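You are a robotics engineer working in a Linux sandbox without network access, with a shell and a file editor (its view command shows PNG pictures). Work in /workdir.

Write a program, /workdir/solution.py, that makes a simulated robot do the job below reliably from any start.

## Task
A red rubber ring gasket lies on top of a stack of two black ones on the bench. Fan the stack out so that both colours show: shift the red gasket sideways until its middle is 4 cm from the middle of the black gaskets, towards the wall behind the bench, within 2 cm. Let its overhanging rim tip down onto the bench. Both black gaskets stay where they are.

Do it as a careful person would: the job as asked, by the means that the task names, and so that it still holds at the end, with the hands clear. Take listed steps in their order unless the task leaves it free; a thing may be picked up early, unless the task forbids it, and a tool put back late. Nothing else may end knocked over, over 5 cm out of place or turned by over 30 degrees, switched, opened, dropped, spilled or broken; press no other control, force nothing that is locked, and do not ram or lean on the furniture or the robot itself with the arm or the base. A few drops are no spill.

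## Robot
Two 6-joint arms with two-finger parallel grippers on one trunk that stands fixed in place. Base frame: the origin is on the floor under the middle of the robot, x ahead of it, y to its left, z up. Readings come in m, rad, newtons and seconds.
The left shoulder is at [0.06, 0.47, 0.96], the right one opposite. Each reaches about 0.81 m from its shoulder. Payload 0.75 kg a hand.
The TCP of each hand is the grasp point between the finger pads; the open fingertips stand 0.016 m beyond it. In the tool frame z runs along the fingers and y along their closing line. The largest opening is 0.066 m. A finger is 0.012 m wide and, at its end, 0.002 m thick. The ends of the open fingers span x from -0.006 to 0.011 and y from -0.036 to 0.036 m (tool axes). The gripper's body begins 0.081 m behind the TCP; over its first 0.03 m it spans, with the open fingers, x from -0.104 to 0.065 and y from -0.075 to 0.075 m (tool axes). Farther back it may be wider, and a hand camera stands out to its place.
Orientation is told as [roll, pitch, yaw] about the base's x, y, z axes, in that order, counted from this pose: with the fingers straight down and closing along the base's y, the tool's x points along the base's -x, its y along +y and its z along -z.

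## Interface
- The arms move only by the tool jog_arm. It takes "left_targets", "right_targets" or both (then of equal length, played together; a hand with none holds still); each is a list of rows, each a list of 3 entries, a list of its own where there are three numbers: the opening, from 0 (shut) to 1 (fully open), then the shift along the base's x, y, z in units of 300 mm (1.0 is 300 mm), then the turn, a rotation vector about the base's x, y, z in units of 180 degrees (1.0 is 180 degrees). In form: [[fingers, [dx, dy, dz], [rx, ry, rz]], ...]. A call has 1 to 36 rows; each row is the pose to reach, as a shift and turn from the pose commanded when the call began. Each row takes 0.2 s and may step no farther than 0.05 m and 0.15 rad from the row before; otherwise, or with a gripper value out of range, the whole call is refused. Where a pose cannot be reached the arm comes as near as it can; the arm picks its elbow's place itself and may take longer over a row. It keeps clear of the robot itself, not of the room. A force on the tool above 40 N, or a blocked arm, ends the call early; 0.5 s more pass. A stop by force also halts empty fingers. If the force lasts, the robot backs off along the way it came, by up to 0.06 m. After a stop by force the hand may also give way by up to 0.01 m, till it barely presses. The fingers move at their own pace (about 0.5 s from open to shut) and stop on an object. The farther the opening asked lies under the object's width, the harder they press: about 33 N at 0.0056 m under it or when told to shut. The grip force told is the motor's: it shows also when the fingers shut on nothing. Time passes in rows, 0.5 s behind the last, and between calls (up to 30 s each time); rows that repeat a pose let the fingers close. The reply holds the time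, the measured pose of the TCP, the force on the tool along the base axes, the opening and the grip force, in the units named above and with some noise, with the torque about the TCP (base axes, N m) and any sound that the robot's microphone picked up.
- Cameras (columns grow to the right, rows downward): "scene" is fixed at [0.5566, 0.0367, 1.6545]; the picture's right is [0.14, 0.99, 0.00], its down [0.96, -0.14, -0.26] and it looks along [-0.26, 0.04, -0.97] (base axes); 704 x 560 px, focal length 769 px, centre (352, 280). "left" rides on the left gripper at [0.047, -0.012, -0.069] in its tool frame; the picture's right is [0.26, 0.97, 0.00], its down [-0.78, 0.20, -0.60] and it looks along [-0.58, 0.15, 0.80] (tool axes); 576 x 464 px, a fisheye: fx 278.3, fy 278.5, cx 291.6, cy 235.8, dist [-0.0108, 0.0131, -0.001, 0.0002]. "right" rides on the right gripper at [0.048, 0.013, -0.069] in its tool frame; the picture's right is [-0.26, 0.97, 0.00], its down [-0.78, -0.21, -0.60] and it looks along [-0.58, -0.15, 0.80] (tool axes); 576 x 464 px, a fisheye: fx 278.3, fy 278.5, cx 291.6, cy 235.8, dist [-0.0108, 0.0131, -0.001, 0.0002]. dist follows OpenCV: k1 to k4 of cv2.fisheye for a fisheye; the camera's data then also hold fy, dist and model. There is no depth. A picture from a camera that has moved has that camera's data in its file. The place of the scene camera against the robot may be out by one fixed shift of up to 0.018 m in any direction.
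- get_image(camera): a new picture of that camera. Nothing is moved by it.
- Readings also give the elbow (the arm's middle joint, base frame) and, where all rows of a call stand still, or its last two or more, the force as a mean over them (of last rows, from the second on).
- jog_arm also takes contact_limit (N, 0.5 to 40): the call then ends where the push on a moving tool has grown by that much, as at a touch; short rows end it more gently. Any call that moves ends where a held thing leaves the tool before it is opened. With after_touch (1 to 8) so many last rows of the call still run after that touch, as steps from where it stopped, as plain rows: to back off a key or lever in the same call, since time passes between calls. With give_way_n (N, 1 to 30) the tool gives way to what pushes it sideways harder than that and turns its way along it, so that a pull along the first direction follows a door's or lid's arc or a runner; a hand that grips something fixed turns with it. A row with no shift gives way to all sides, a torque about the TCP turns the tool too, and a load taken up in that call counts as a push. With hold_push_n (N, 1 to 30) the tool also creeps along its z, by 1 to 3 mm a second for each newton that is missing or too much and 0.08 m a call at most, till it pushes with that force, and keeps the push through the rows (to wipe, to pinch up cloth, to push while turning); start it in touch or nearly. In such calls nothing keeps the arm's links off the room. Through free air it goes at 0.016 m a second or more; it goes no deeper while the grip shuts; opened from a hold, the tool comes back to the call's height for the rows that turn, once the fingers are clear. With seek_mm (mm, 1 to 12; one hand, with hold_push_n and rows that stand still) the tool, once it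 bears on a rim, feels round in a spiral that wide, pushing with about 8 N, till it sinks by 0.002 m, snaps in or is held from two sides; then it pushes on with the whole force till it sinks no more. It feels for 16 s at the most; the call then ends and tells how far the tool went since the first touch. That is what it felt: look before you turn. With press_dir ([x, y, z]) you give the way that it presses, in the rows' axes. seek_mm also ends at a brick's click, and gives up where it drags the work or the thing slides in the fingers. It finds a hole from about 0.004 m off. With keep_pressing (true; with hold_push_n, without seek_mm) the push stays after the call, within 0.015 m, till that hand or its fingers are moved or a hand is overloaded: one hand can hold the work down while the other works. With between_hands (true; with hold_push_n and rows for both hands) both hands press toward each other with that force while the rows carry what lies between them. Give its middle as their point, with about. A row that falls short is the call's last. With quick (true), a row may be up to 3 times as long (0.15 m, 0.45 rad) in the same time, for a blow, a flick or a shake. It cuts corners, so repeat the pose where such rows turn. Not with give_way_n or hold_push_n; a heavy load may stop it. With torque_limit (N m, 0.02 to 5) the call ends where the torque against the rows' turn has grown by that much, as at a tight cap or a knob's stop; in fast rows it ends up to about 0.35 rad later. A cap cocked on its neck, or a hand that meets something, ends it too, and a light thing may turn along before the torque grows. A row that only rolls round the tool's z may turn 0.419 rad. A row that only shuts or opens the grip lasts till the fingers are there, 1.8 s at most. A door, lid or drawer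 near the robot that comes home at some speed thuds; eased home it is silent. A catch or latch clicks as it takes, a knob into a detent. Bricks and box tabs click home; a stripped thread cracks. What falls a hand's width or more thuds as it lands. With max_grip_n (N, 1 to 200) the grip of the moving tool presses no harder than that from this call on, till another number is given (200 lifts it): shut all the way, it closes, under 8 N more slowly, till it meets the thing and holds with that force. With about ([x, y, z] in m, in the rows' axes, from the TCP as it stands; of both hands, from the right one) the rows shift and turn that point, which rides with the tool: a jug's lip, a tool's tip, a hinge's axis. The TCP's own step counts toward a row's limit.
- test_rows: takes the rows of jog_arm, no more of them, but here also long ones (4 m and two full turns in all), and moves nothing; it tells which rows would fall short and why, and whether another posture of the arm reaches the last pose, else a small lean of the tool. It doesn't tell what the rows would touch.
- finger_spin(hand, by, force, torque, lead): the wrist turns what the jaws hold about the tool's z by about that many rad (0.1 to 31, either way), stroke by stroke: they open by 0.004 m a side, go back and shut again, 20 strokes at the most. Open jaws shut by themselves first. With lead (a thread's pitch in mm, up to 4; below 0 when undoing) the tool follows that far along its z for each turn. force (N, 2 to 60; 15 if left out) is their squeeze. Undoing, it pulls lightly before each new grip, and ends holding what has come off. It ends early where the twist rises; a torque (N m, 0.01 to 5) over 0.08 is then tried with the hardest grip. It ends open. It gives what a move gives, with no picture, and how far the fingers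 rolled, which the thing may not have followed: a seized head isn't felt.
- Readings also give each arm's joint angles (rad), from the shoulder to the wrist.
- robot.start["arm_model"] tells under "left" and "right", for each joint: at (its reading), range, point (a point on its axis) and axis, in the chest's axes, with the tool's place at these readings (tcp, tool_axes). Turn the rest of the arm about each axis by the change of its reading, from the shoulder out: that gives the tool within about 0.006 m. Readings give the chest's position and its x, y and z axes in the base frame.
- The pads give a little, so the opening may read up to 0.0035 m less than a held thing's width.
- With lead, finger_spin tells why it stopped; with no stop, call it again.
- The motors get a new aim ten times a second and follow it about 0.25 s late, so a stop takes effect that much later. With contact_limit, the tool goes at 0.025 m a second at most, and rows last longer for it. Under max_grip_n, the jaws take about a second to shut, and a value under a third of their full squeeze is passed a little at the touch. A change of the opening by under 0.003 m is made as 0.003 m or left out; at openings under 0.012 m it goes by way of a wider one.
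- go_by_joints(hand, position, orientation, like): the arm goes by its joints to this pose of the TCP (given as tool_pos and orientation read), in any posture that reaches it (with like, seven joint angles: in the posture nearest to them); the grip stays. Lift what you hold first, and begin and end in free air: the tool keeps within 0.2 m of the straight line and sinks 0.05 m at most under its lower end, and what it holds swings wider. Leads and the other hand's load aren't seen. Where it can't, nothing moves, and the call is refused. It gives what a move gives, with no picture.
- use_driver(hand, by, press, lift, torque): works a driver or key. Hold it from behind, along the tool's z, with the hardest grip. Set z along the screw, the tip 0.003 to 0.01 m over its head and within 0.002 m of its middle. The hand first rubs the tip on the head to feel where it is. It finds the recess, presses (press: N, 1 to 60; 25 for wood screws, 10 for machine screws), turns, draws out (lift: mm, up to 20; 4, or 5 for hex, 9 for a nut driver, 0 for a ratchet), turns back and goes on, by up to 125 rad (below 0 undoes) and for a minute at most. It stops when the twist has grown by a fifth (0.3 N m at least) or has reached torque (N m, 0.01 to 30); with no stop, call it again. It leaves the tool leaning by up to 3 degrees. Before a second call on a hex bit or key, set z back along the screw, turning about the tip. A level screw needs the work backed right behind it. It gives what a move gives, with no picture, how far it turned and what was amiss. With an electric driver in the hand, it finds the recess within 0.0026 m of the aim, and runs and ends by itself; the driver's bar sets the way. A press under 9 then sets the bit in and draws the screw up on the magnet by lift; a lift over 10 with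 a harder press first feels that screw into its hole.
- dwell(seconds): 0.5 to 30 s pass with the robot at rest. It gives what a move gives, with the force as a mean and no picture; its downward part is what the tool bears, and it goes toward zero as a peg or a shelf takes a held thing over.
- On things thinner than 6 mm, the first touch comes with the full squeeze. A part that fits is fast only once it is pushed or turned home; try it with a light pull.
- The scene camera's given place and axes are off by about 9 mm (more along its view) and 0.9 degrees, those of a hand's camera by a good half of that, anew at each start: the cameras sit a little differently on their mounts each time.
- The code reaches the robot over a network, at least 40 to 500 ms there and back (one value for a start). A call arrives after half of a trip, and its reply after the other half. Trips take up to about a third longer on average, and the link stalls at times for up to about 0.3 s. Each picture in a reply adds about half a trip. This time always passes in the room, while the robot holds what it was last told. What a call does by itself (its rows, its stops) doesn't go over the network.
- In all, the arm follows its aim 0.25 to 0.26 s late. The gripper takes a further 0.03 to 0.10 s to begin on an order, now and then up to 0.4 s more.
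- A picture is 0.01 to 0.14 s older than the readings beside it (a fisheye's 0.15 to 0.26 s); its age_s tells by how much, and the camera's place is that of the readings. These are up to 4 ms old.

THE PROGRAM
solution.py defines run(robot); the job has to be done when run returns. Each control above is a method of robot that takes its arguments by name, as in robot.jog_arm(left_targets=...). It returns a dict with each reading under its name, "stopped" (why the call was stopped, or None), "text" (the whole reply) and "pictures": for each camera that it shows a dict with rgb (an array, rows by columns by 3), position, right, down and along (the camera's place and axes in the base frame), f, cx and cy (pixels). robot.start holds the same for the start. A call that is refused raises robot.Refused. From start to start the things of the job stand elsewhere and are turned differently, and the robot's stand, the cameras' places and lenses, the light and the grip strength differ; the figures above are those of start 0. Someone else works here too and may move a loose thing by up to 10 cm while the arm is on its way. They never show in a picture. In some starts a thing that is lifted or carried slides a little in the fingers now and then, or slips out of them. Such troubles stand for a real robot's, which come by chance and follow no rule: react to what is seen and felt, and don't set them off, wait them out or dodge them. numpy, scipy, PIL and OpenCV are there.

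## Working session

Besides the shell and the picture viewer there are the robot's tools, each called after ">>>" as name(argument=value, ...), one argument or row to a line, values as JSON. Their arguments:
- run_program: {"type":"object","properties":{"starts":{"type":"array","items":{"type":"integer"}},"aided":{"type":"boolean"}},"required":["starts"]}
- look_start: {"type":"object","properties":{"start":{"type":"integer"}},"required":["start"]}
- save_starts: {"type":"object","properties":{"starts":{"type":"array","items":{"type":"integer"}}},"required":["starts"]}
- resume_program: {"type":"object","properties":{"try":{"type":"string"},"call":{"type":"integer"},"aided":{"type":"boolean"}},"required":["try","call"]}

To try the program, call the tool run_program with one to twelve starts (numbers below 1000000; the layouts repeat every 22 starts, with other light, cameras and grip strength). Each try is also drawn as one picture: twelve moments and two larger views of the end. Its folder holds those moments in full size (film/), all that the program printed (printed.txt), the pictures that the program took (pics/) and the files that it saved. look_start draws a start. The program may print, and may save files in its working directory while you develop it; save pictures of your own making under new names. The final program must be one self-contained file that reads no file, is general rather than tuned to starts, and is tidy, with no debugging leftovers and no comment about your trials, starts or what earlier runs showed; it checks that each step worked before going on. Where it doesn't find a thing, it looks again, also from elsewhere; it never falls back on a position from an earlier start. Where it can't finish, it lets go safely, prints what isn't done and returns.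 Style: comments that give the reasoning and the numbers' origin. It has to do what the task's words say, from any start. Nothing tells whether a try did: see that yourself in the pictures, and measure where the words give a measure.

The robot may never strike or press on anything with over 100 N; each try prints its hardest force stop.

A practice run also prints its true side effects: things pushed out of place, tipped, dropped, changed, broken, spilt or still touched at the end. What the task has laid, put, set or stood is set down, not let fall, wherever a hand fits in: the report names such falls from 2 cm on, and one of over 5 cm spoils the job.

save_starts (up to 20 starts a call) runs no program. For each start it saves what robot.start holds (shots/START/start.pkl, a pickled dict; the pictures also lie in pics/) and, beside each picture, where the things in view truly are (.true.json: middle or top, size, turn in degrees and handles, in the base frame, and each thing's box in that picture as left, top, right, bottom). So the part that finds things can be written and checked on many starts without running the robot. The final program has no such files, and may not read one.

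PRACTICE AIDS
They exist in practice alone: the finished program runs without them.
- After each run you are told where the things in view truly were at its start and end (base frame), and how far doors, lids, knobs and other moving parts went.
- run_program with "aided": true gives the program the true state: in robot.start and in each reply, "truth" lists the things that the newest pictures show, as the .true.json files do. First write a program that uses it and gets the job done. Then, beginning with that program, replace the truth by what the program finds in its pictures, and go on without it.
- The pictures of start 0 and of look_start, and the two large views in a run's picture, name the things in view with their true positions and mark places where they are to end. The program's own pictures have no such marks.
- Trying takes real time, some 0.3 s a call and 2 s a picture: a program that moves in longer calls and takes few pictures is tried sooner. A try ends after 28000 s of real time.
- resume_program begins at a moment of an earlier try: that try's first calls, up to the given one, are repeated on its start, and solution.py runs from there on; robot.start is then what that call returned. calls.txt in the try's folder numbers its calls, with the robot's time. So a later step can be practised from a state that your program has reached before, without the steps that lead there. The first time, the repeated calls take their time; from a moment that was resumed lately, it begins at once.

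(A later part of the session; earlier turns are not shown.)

```bash
cd /workdir && cat runs/006_start0/printed.txt | cut -c1-220 | head -150; ls runs/006_start0/ runs/006_start0/pics | head -40
```

```text
tip [ -0.41 -19.1  105.46]
 jog  5.0 [ 142.05  -52.67 -132.64] pos [433.  148.  991.9] F [1.8, -2.1, 7.0] 0.0661 0.0 None []
tip [ -0.38 -19.05 105.27]
LOOK tip-top 3dof [-77.09  48.41  57.28] 5dof [-77.09  48.41  57.28] h5 57.04 n [1.98 3.01] top [518.13  92.38 908.35] 319 319 0.38 [([0.51, 0.1, 0.913], 0, 90.0), ([0.51, 0.1, 0.908], 0, 90.0), ([0.51, 0.1, 0.902], 0, 9
turn [-2.76  1.89  0.45]
 jog  7.8 [ 79.07 -45.4  -12.04] pos [509.7 104.  970.6] F [-18.2, 13.0, -5.2] 0.0661 0.1 None []
LOOK tip-top 3dof [-1.03  4.38 35.39] 5dof [-1.03  4.38 35.39] h5 35.38 n [ 0.37 -0.03] top [520.45  94.9  910.26] 560 560 0.33 [([0.51, 0.1, 0.913], 0, 90.0), ([0.51, 0.1, 0.908], 0, 90.0), ([0.51, 0.1, 0.902], 0, 90.0)
LOOK tip-top 3dof [-1.08  4.32 35.55] 5dof [-1.08  4.32 35.55] h5 35.55 n [-0.01  0.05] top [521.05  94.91 910.71] 559 559 0.34 [([0.51, 0.1, 0.913], 0, 90.0), ([0.51, 0.1, 0.908], 0, 90.0), ([0.51, 0.1, 0.902], 0, 90.0)
tool [ 0.16 -0.08 -0.01]
 jog  10.2 [ 32.73  36.94 -20.55] pos [543.3 139.4 953.8] F [-8.1, 4.4, 2.0] 0.0137 0.0 None []
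LOOK tip-top 3dof [29.34 40.9  18.51] 5dof [29.28 41.14 18.77] h5 18.65 n [-0.45  0.15] top [523.8   93.67 910.69] 573 652 0.36 [([0.51, 0.1, 0.913], 0, 90.0), ([0.51, 0.1, 0.908], 0, 90.0), ([0.51, 0.1, 0.902], 0, 90.0)
 jog  11.8 [  2.31   0.36 -18.51] pos [545.8 138.9 939. ] F [4.4, -3.7, 7.5] 0.0137 0.2 None []
LOOK tip-top 3dof [32.01 40.6   3.68] 5dof [31.94 40.85  3.92] h5 3.78 n [-0.44  0.14] top [523.65  93.64 909.93] 605 672 0.43 [([0.51, 0.1, 0.913], 0, 90.0), ([0.51, 0.1, 0.908], 0, 90.0), ([0.51, 0.1, 0.902], 0, 90.0)]
 jog  13.3 [ -0.36   0.66 -11.68] pos [545.8 139.6 926.2] F [5.4, -3.2, 5.9] 0.0137 0.0 None []
LOOK tip-top 3dof [31.99 40.97 -8.93] 5dof [31.89 41.33 -8.66] h5 -8.81 n [-0.49  0.17] top [523.68  93.87 910.85] 549 662 0.54 [([0.51, 0.1, 0.913], 0, 90.0), ([0.51, 0.1, 0.908], 0, 90.0), ([0.51, 0.1, 0.902], 0, 90.0)
 jog touch 14.9 [ 0.  0. -2.] pos [546.  139.6 924.6] F [1.2, -0.9, 6.0] 0.0137 0.1 None []
LOOK tip-top 3dof [ 32.16  40.99 -10.62] 5dof [ 32.1   41.28 -10.43] h5 -10.67 n [-0.52  0.07] top [523.9   93.74 910.69] 536 669 0.46 [([0.51, 0.1, 0.913], 0, 90.0), ([0.51, 0.1, 0.908], 0, 90.0), ([0.51, 0.1, 0.902], 0
 jog touch 16.5 [ 0.  0. -2.] pos [546.8 140.4 922.9] F [4.2, -2.8, 6.9] 0.0137 0.0 None []
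LOOK tip-top 3dof [ 32.77  41.36 -12.52] 5dof [ 32.74  41.63 -12.35] h5 -12.61 n [-0.5   0.03] top [523.85  93.75 910.61] 528 630 0.46 [([0.51, 0.1, 0.913], 0, 90.0), ([0.51, 0.1, 0.908], 0, 90.0), ([0.51, 0.1, 0.902], 0
 jog touch 18.1 [ 0.  0. -2.] pos [546.9 140.6 921.4] F [1.7, -1.6, 5.4] 0.0137 0.1 None []
LOOK tip-top 3dof [ 32.98  42.02 -14.1 ] 5dof [ 32.95  42.24 -13.98] h5 -14.29 n [-0.52 -0.02] top [523.87  93.66 910.68] 484 675 0.40 [([0.51, 0.1, 0.913], 0, 90.0), ([0.51, 0.1, 0.908], 0, 90.0), ([0.51, 0.1, 0.902], 0
 jog touch 19.7 [ 0.  0. -2.] pos [547.1 140.6 921. ] F [1.3, -1.7, 10.0] 0.0137 0.1 None []
LOOK tip-top 3dof [ 33.11  42.06 -14.3 ] 5dof [ 33.07  42.35 -14.13] h5 -14.33 n [-0.45  0.08] top [524.14  93.6  910.61] 529 646 0.49 [([0.51, 0.1, 0.913], 0, 90.0), ([0.51, 0.1, 0.908], 0, 90.0), ([0.51, 0.1, 0.902], 0
 jog touch 21.4 [ 0.  0. -2.] pos [547.6 140.6 920.5] F [8.4, -5.3, 14.6] 0.0137 0.1 None []
LOOK tip-top 3dof [ 33.14  42.12 -14.34] 5dof [ 33.1   42.39 -14.18] h5 -14.41 n [-0.47  0.05] top [524.25  93.72 910.51] 530 650 0.49 [([0.51, 0.1, 0.913], 0, 90.0), ([0.51, 0.1, 0.908], 0, 90.0), ([0.51, 0.1, 0.902], 0
 jog touch 22.9 [ 0.  0. -2.] pos [547.6 140.6 920.5] F [5.6, -3.3, 14.9] 0.0133 0.0 None []
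LOOK tip-top 3dof [ 33.18  42.11 -14.34] 5dof [ 33.13  42.35 -14.2 ] h5 -14.44 n [-0.46  0.04] top [524.44  93.58 910.48] 526 653 0.44 [([0.51, 0.1, 0.913], 0, 90.0), ([0.51, 0.1, 0.908], 0, 90.0), ([0.51, 0.1, 0.902], 0
 jog touch 24.5 [ 0.  0. -2.] pos [547.8 140.6 920.5] F [4.9, -4.3, 17.6] 0.0133 0.0 None []
LOOK tip-top 3dof [ 33.34  41.99 -14.37] 5dof [ 33.29  42.27 -14.21] h5 -14.45 n [-0.5   0.06] top [524.43  93.69 910.45] 528 646 0.45 [([0.51, 0.1, 0.913], 0, 90.0), ([0.51, 0.1, 0.908], 0, 90.0), ([0.51, 0.1, 0.902], 0
 jog touch 26.1 [ 0.  0. -2.] pos [547.7 140.7 920.5] F [4.6, -3.3, 18.8] 0.0133 0.1 None []
LOOK tip-top 3dof [ 33.37  41.95 -14.45] 5dof [ 33.28  42.28 -14.25] h5 -14.48 n [-0.53  0.09] top [524.33  93.76 910.69] 527 663 0.47 [([0.51, 0.1, 0.913], 0, 90.0), ([0.51, 0.1, 0.908], 0, 90.0), ([0.51, 0.1, 0.902], 0
 jog touch 27.7 [ 0.  0. -2.] pos [547.8 140.7 920.4] F [3.6, -1.6, 18.5] 0.0133 0.2 None []
LOOK tip-top 3dof [ 33.35  42.01 -14.41] 5dof [ 33.26  42.37 -14.19] h5 -14.43 n [-0.56  0.12] top [524.67  93.54 910.74] 517 653 0.51 [([0.51, 0.1, 0.913], 0, 90.0), ([0.51, 0.1, 0.908], 0, 90.0), ([0.51, 0.1, 0.902], 0
 jog  29.4 [ 0.  0. 50.] pos [545.  141.7 939.2] F [-11.1, 6.4, -6.8] 0.0137 0.2 None []
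LOOK tip-top 3dof [30.6  43.8   3.77] 5dof [30.57 44.02  3.97] h5 3.75 n [-0.5   0.06] top [523.63  93.51 910.92] 590 674 0.39 [([0.51, 0.1, 0.913], 0, 90.0), ([0.51, 0.1, 0.908], 0, 90.0), ([0.51, 0.1, 0.902], 0, 90.0)]
 jog  31.2 [-14.17 -22.38  11.23] pos [532.7 120.6 951.1] F [-9.0, 7.6, -7.9] 0.0 25.8 None []
LOOK tip-top 3dof [19.79 21.92 15.85] 5dof [19.75 22.03 16.  ] h5 15.90 n [-0.31  0.03] top [522.13  94.08 910.69] 628 628 0.40 [([0.51, 0.1, 0.913], 0, 90.0), ([0.51, 0.1, 0.908], 0, 90.0), ([0.51, 0.1, 0.902], 0, 90.0)
 jog  32.6 [-3.36 -0.5  -7.85] pos [530.7 119.2 945.2] F [17.1, -11.0, 3.5] 0.0 26.2 None []
LOOK tip-top 3dof [18.   20.5   9.78] 5dof [17.97 20.58  9.88] h5 9.78 n [-0.3  -0.01] top [522.05  94.1  910.55] 621 645 0.47 [([0.51, 0.1, 0.913], 0, 90.0), ([0.51, 0.1, 0.908], 0, 90.0), ([0.51, 0.1, 0.902], 0, 90.0)]
 jog  34.2 [-1.57  0.93 -5.78] pos [528.4 120.8 936. ] F [18.8, -12.3, 2.2] 0.0 25.6 None []
LOOK tip-top 3dof [15.41 21.99  0.7 ] 5dof [15.34 22.09  0.82] h5 0.77 n [-0.27  0.07] top [522.19  94.41 910.44] 567 665 0.38 [([0.51, 0.1, 0.913], 0, 90.0), ([0.51, 0.1, 0.908], 0, 90.0), ([0.51, 0.1, 0.902], 0, 90.0)]
 jog touch 35.7 [ 0.  0. -2.] pos [528.  119.8 935.8] F [17.6, -12.0, 2.0] 0.0 25.6 None []
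LOOK tip-top 3dof [15.23 21.    0.56] 5dof [15.15 21.1   0.71] h5 0.70 n [-0.23  0.15] top [522.11  94.27 910.35] 573 653 0.44 [([0.51, 0.1, 0.913], 0, 90.0), ([0.51, 0.1, 0.908], 0, 90.0), ([0.51, 0.1, 0.902], 0, 90.0)]
 jog touch 37.2 [ 0.  0. -2.] pos [528.  119.6 935.5] F [18.5, -11.9, 4.6] 0.0 26.0 None []
LOOK tip-top 3dof [15.1  20.91  0.37] 5dof [15.   21.02  0.53] h5 0.56 n [-0.2   0.21] top [522.22  94.24 910.29] 567 669 0.44 [([0.51, 0.1, 0.913], 0, 90.0), ([0.51, 0.1, 0.907], 0, 90.0), ([0.51, 0.1, 0.902], 0, 90.0)]
 jog touch 38.8 [ 0.  0. -2.] pos [528.2 119.5 935.5] F [17.8, -12.7, 5.4] 0.0 25.7 None []
LOOK tip-top 3dof [15.22 20.84  0.33] 5dof [15.12 20.93  0.48] h5 0.52 n [-0.15  0.21] top [522.48  94.18 910.3 ] 572 648 0.41 [([0.51, 0.1, 0.913], 0, 90.0), ([0.51, 0.1, 0.907], 0, 90.0), ([0.51, 0.1, 0.902], 0, 90.0)]
 jog touch 40.3 [ 0.  0. -2.] pos [528.4 119.4 935.4] F [17.2, -12.2, 6.1] 0.0 26.6 None []
LOOK tip-top 3dof [15.24 20.8   0.3 ] 5dof [15.16 20.88  0.42] h5 0.43 n [-0.16  0.15] top [522.72  94.05 910.64] 571 658 0.40 [([0.51, 0.1, 0.913], 0, 90.0), ([0.51, 0.1, 0.907], 0, 90.0), ([0.51, 0.1, 0.902], 0, 90.0)]
 jog touch 41.9 [ 0.  0. -2.] pos [528.7 119.2 935.3] F [16.8, -10.5, 7.6] 0.0 26.0 None []
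LOOK tip-top 3dof [15.28 20.78  0.23] 5dof [15.19 20.88  0.37] h5 0.40 n [-0.16  0.2 ] top [522.75  93.75 910.46] 561 670 0.41 [([0.511, 0.1, 0.913], 0, 90.0), ([0.511, 0.1, 0.907], 0, 90.0), ([0.51, 0.1, 0.902], 0, 90.0
 jog touch 43.5 [ 0.  0. -2.] pos [528.9 119.1 935.2] F [16.9, -10.2, 9.1] 0.0 25.5 None []
LOOK tip-top 3dof [15.34 20.75  0.14] 5dof [15.22 20.87  0.32] h5 0.39 n [-0.14  0.28] top [523.29  93.71 910.33] 571 651 0.46 [([0.511, 0.099, 0.912], 0, 90.0), ([0.511, 0.099, 0.907], 0, 90.0), ([0.51, 0.1, 0.902], 0, 
 jog touch 45.0 [ 0.  0. -2.] pos [529.  119.  935.3] F [14.6, -9.7, 8.6] 0.0 25.5 None []
LOOK tip-top 3dof [15.35 20.73  0.2 ] 5dof [15.24 20.85  0.36] h5 0.40 n [-0.16  0.22] top [523.41  93.32 910.35] 554 656 0.40 [([0.511, 0.099, 0.912], 0, 90.0), ([0.511, 0.099, 0.907], 0, 90.0), ([0.511, 0.1, 0.902], 0,
 jog  46.5 [ 0.  0. 40.] pos [525.4 120.8 951.8] F [-1.4, 1.7, -9.0] 0.0 25.4 None []
LOOK tip-top 3dof [11.91 22.75 16.23] 5dof [11.87 22.83 16.34] h5 16.28 n [-0.26 -0.01] top [522.83  93.69 911.89] 578 632 0.41 [([0.511, 0.1, 0.913], 0, 90.0), ([0.51, 0.1, 0.908], 0, 90.0), ([0.51, 0.1, 0.902], 0, 90.0
 jog  48.4 [ 4.52 -1.32 -1.23] pos [530.2 117.1 966.1] F [-13.6, 8.7, -6.2] 0.03 0.1 None []
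LOOK tip-top 3dof [17.21 19.22 30.64] 5dof [17.19 19.3  30.77] h5 30.68 n [-0.27 -0.  ] top [522.54  93.63 910.59] 589 601 0.42 [([0.511, 0.1, 0.913], 0, 90.0), ([0.51, 0.1, 0.908], 0, 90.0), ([0.51, 0.1, 0.902], 0, 90.0
 jog  50.4 [ -0.78   2.2  -22.64] pos [531.1 119.8 949.3] F [10.1, -7.6, 5.0] 0.03 0.1 None []
LOOK tip-top 3dof [17.88 21.8  13.99] 5dof [17.85 21.88 14.09] h5 14.02 n [-0.24  0.03] top [522.72  93.28 910.43] 590 649 0.37 [([0.511, 0.1, 0.913], 0, 90.0), ([0.51, 0.1, 0.908], 0, 90.0), ([0.51, 0.1, 0.902], 0, 90.0
 jog  52.4 [ -1.45  -0.38 -10.99] pos [530.6 120.6 940.9] F [8.3, -4.7, 4.7] 0.03 0.1 None []
LOOK tip-top 3dof [17.46 22.26  5.73] 5dof [17.42 22.35  5.83] h5 5.76 n [-0.29  0.04] top [522.91  93.8  910.49] 563 645 0.36 [([0.511, 0.1, 0.913], 0, 90.0), ([0.51, 0.1, 0.908], 0, 90.0), ([0.51, 0.1, 0.902], 0, 90.0)
 jog  54.3 [-1.03 -0.83 -5.73] pos [529.7 121.2 935.5] F [8.5, -5.7, 5.6] 0.03 0.0 None []
LOOK tip-top 3dof [16.6  22.64  0.2 ] 5dof [16.53 22.76  0.31] h5 0.26 n [-0.31  0.09] top [522.88  93.89 910.37] 533 590 0.39 [([0.511, 0.1, 0.913], 0, 90.0), ([0.51, 0.1, 0.908], 0, 90.0), ([0.51, 0.1, 0.902], 0, 90.0)
 jog  56.2 [-0.17 -1.22 -2.2 ] pos [529.3 119.5 935.2] F [6.1, -2.9, 5.5] 0.03 0.0 None []
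LOOK tip-top 3dof [16.25 20.9  -0.18] 5dof [16.18 21.01 -0.08] h5 -0.12 n [-0.29  0.12] top [522.81  93.79 910.56] 542 618 0.44 [([0.511, 0.1, 0.913], 0, 90.0), ([0.51, 0.1, 0.908], 0, 90.0), ([0.51, 0.1, 0.902], 0, 90.0
 jog  58.2 [ 0.18  0.52 -2.82] pos [529.6 119.2 934.6] F [5.3, -2.8, 5.7] 0.03 0.0 None []
LOOK tip-top 3dof [16.65 20.49 -0.72] 5dof [16.58 20.59 -0.62] h5 -0.65 n [-0.26  0.12] top [522.69  93.69 910.55] 547 605 0.40 [([0.511, 0.1, 0.913], 0, 90.0), ([0.51, 0.1, 0.908], 0, 90.0), ([0.51, 0.1, 0.902], 0, 90.0
 jog  60.6 [0. 0. 4.] pos [528.3 119.5 933.7] F [-9.7, 8.2, 1.3] 0.0141 13.1 None []
LOOK tip-top 3dof [16.13 20.61 -1.81] 5dof [16.03 20.75 -1.68] h5 -1.77 n [-0.47  0.1 ] top [522.07  94.34 910.51] 546 614 0.44 [([0.51, 0.1, 0.913], 0, 87.0), ([0.51, 0.1, 0.908], 0, 90.0), ([0.51, 0.1, 0.902], 0, 90.0)
 jog  62.1 [0. 0. 4.] pos [527.2 120.  933.5] F [-13.5, 10.2, -3.5] 0.0141 12.3 None []
LOOK tip-top 3dof [16.06 20.69 -1.76] 5dof [16.05 20.71 -1.75] h5 -1.78 n [-0.11 -0.01] top [520.72  95.12 910.5 ] 553 641 0.47 [([0.508, 0.101, 0.913], 0, 87.0), ([0.51, 0.1, 0.908], 0, 90.0), ([0.51, 0.1, 0.902], 0, 90
 jog  63.7 [0. 0. 4.] pos [526.8 120.1 935.2] F [-12.4, 8.7, -2.8] 0.0141 11.7 None []
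LOOK tip-top 3dof [15.98 20.77 -1.63] 5dof [16.06 20.71 -1.73] h5 -1.78 n [ 0.1  -0.21] top [520.01  94.92 912.26] 551 622 0.45 [([0.508, 0.101, 0.914], 0, 87.0), ([0.51, 0.1, 0.907], 0, 90.0), ([0.51, 0.1, 0.902], 0, 90
 jog  65.2 [0. 0. 4.] pos [527.4 119.4 939.1] F [-12.5, 9.1, -5.8] 0.0141 12.6 None []
LOOK tip-top 3dof [16.01 20.74 -1.64] 5dof [16.07 20.7  -1.72] h5 -1.77 n [ 0.04 -0.18] top [520.94  94.24 916.14] 552 632 0.47 [([0.509, 0.1, 0.918], 0, 87.0), ([0.51, 0.1, 0.907], 0, 90.0), ([0.51, 0.1, 0.902], 0, 90.0
 jog  66.8 [0. 0. 4.] pos [526.7 119.9 940.4] F [-10.9, 7.0, -6.2] 0.0141 12.6 None []
LOOK tip-top 3dof [15.95 20.81 -1.56] 5dof [16.08 20.68 -1.76] h5 -1.78 n [ 0.35 -0.33] top [520.33  94.73 917.09] 553 635 0.45 [([0.508, 0.101, 0.919], 1, 87.0), ([0.51, 0.1, 0.907], 0, 90.0), ([0.51, 0.1, 0.902], 0, 90
 jog  68.4 [10.  0.  0.] pos [536.6 119.1 951.6] F [-19.9, 12.3, -3.7] 0.0141 13.3 None []
LOOK tip-top 3dof [16.28 20.52 -1.95] 5dof [16.11 20.74 -1.71] h5 -1.84 n [-0.69  0.19] top [529.96  93.98 928.86] 553 621 0.53 [([0.518, 0.1, 0.931], 0, 87.0), ([0.51, 0.1, 0.907], 0, 90.0), ([0.51, 0.1, 0.902], 0, 90.0
 jog  70.2 [10.  0.  0.] pos [546.8 119.  950.9] F [-20.2, 13.3, -4.1] 0.0141 12.6 None []
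LOOK tip-top 3dof [16.25 20.55 -1.9 ] 5dof [16.07 20.75 -1.67] h5 -1.77 n [-0.59  0.19] top [540.42  93.82 928.51] 556 624 0.55 [([0.529, 0.1, 0.93], 0, 87.0), ([0.51, 0.1, 0.907], 0, 90.0), ([0.51, 0.1, 0.902], 0, 90.0)
 jog  71.9 [10.  0.  0.] pos [557.  118.3 950.6] F [-21.9, 14.8, -5.7] 0.0141 12.2 None []
LOOK tip-top 3dof [16.24 20.55 -1.87] 5dof [16.06 20.75 -1.65] h5 -1.73 n [-0.57  0.23] top [550.49  93.17 927.7 ] 558 624 0.56 [([0.539, 0.099, 0.93], 0, 87.0), ([0.51, 0.1, 0.907], 0, 90.0), ([0.51, 0.1, 0.902], 0, 90.
 jog  73.6 [10.  0.  0.] pos [567.8 118.8 949.9] F [-23.8, 14.8, -6.3] 0.0141 12.5 None []
LOOK tip-top 3dof [16.27 20.53 -1.8 ] 5dof [16.08 20.76 -1.6 ] h5 -1.74 n [-0.77  0.2 ] top [561.17  93.19 926.84] 557 623 0.52 [([0.549, 0.099, 0.929], 0, 87.0), ([0.51, 0.1, 0.907], 0, 90.0), ([0.51, 0.1, 0.902], 0, 90
 jog  75.1 [ 0.  0. -4.] pos [568.6 117.9 949.4] F [-0.5, 0.6, 5.2] 0.0141 11.8 None []
LOOK tip-top 3dof [16.4  20.43 -1.85] 5dof [16.11 20.75 -1.57] h5 -1.74 n [-1.07  0.36] top [562.03  92.82 926.55] 559 623 0.54 [([0.551, 0.098, 0.928], 0, 87.0), ([0.51, 0.1, 0.907], 0, 90.0), ([0.51, 0.1, 0.902], 0, 90
 jog  77.2 [ 0.  0. -4.] pos [569.6 118.3 943.2] F [7.6, -4.7, 5.3] 0.0141 16.2 None []
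LOOK tip-top 3dof [16.43 20.37 -1.92] 5dof [16.13 20.71 -1.61] h5 -1.76 n [-1.11  0.46] top [562.85  93.21 920.63] 557 624 0.54 [([0.551, 0.098, 0.922], 1, 87.0), ([0.51, 0.1, 0.907], 0, 90.0), ([0.51, 0.1, 0.902], 0, 90
 jog  78.8 [ 0.  0. -4.] pos [568.8 118.6 938.9] F [8.6, -5.7, 5.4] 0.0141 16.1 None []
LOOK tip-top 3dof [16.33 20.41 -1.94] 5dof [16.11 20.69 -1.67] h5 -1.77 n [-0.85  0.37] top [562.27  93.38 916.05] 554 620 0.52 [([0.55, 0.099, 0.918], 1, 87.0), ([0.51, 0.1, 0.907], 0, 90.0), ([0.51, 0.1, 0.902], 0, 90.
 jog  81.0 [0. 0. 0.] pos [568.4 118.9 938.2] F [-0.9, 0.4, 1.8] 0.0277 0.0 None []
LOOK tip-top 3dof [17.53 17.79 -2.06] 5dof [16.83 20.5   5.01] h5 8.81 n [13.01  0.32] top [560.82  96.04 915.58] 570 647 0.40 [([0.549, 0.099, 0.91], 13, 87.0), ([0.51, 0.1, 0.908], 0, 90.0), ([0.51, 0.1, 0.902], 0, 90.
 jog  82.8 [ 0.  0. 60.] pos [567.8 118.7 995.5] F [-21.4, 14.5, -8.0] 0.0277 0.0 None []
LOOK tip-top 3dof [15.95 20.99 60.72] 5dof [15.95 20.99 60.72] h5 62.82 n [12.98  0.18] top [561.69  93.16 911.01] 489 496 0.37 [([0.549, 0.099, 0.91], 13, 87.0), ([0.51, 0.1, 0.908], 0, 90.0), ([0.51, 0.1, 0.902], 0, 90
 jog  85.0 [-71.42  54.77  20.  ] pos [ 500.   169.7 1008. ] F [18.1, -12.5, 4.0] 0.0657 0.1 None []
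LOOK tip-top 3dof [-55.07  68.99  74.71] 5dof [-55.07  68.99  74.71] h5 60.90 n [12.59  0.1 ] top [563.81  96.93 907.6 ] 300 305 0.45 [([0.549, 0.099, 0.91], 13, 87.0), ([0.51, 0.1, 0.908], 0, 90.0), ([0.51, 0.1, 0.902],
runs/006_start0/:
calls.txt
film
film.png
log.pkl
pics
printed.txt
solution.py

runs/006_start0/pics:
000_left.json
000_left.png
000_right.json
000_right.png
000_scene.json
000_scene.png
004_left.json
004_left.png
005_left.json
005_left.png
007_left.json
007_left.png
008_left.json
008_left.png
011_left.json
011_left.png
013_left.json
013_left.png
015_left.json
015_left.png
017_left.json
017_left.png
020_left.json
020_left.png
022_left.json
022_left.png
024_left.json
024_left.png
026_left.json
026_left.png
```

View /workdir/runs/006_start0/film.png

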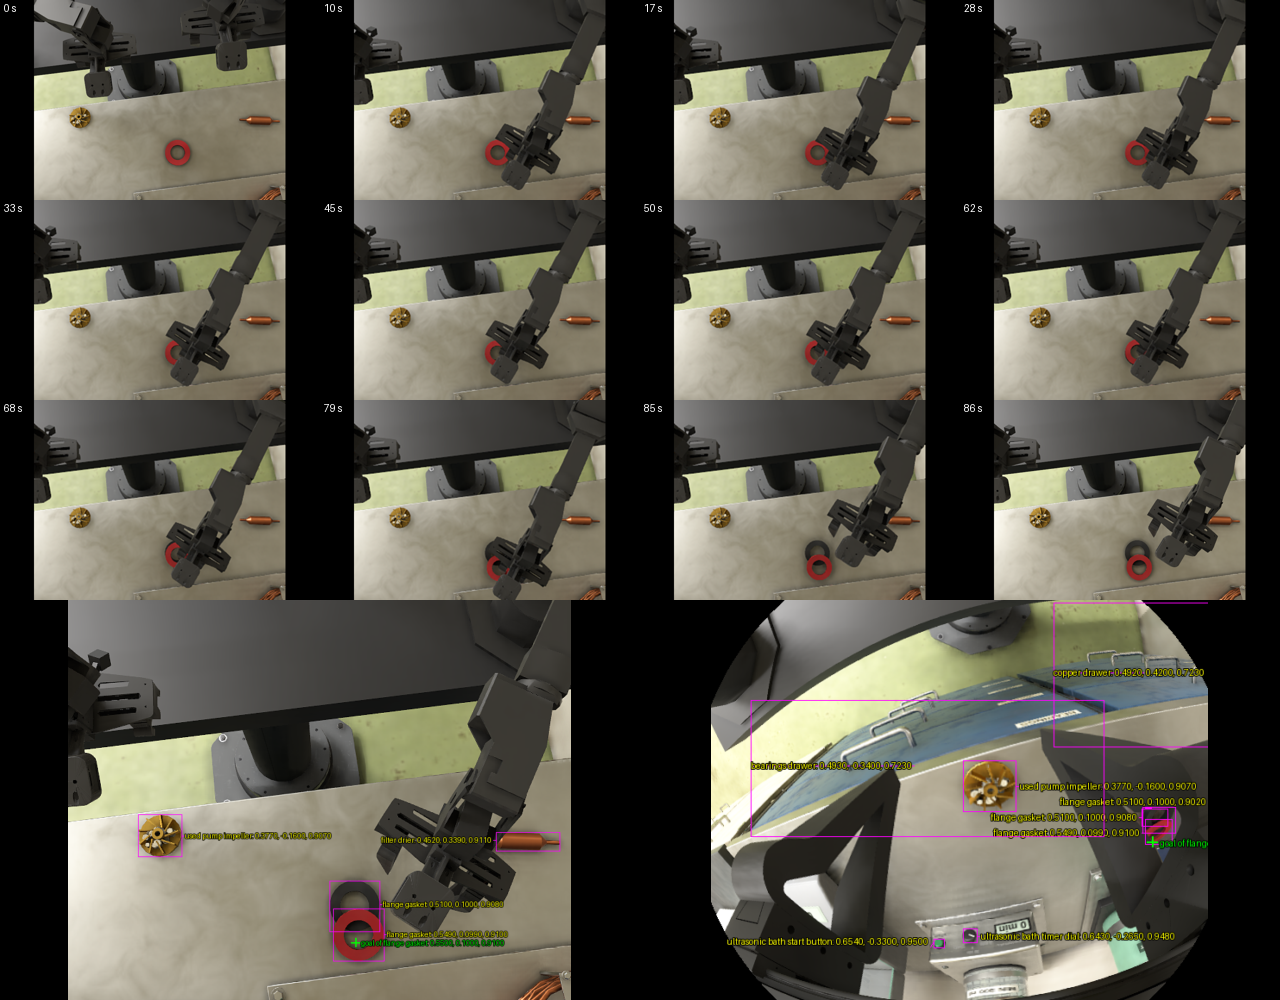

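```bash
cd /workdir && python -c "
import cv2,glob,numpy as np
fs=sorted(glob.glob('runs/006_start0/pics/*_left.png'))
print(len(fs))
ims=[cv2.imread(fs[i]) for i in (0,1,2,36,37,45,46,47,49)]
cv2.imwrite('m0.png',np.vstack([np.hstack(ims[i*3:i*3+3]) for i in range(3)]))
"; cat kin.py | head -60
```

```text
50
import numpy as np
from scipy.spatial.transform import Rotation as Rot
R0=np.diag([-1.,1,-1])
class Kin:
    def __init__(s,start,hand):
        m=start['arm_model'][hand]
        s.idx=[0,1,3,4,5,6]
        s.at=np.array(m['at'])[s.idx]; s.pt=np.array(m['point'])[s.idx]+start['chest position']
        s.ax=np.array(m['axis'])[s.idx]; s.ax/=np.linalg.norm(s.ax,axis=1)[:,None]
        s.tcp=np.array(m['tcp'])+start['chest position']; s.R=Rot.from_matrix(np.array(m['tool_axes']).T).as_matrix()
    def fk(s,q):
        p=s.tcp.copy();R=s.R.copy()
        for j in range(5,-1,-1):
            T=Rot.from_rotvec(s.ax[j]*(q[j]-s.at[j])).as_matrix()
            p=s.pt[j]+T@(p-s.pt[j]);R=T@R
        return p,R
    def jac(s,q):
        p,R=s.fk(q);J=np.zeros((6,6))
        for j in range(6):
            d=np.zeros(6);d[j]=1e-5
            p2,R2=s.fk(q+d);J[:3,j]=(p2-p)/1e-5;J[3:,j]=Rot.from_matrix(R2@R.T).as_rotvec()/1e-5
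        return J
    def ik(s,p,R,q):
        q=np.array(q,float)
        for i in range(60):
            p1,R1=s.fk(q);e=np.r_[p-p1,Rot.from_matrix(R@R1.T).as_rotvec()]
            if np.abs(e).max()<1e-7:break
            J=s.jac(q);d=np.linalg.solve(J.T@J+1e-6*np.eye(6),J.T@e);q+=d*min(1,0.2/np.abs(d).max())
        return q
```

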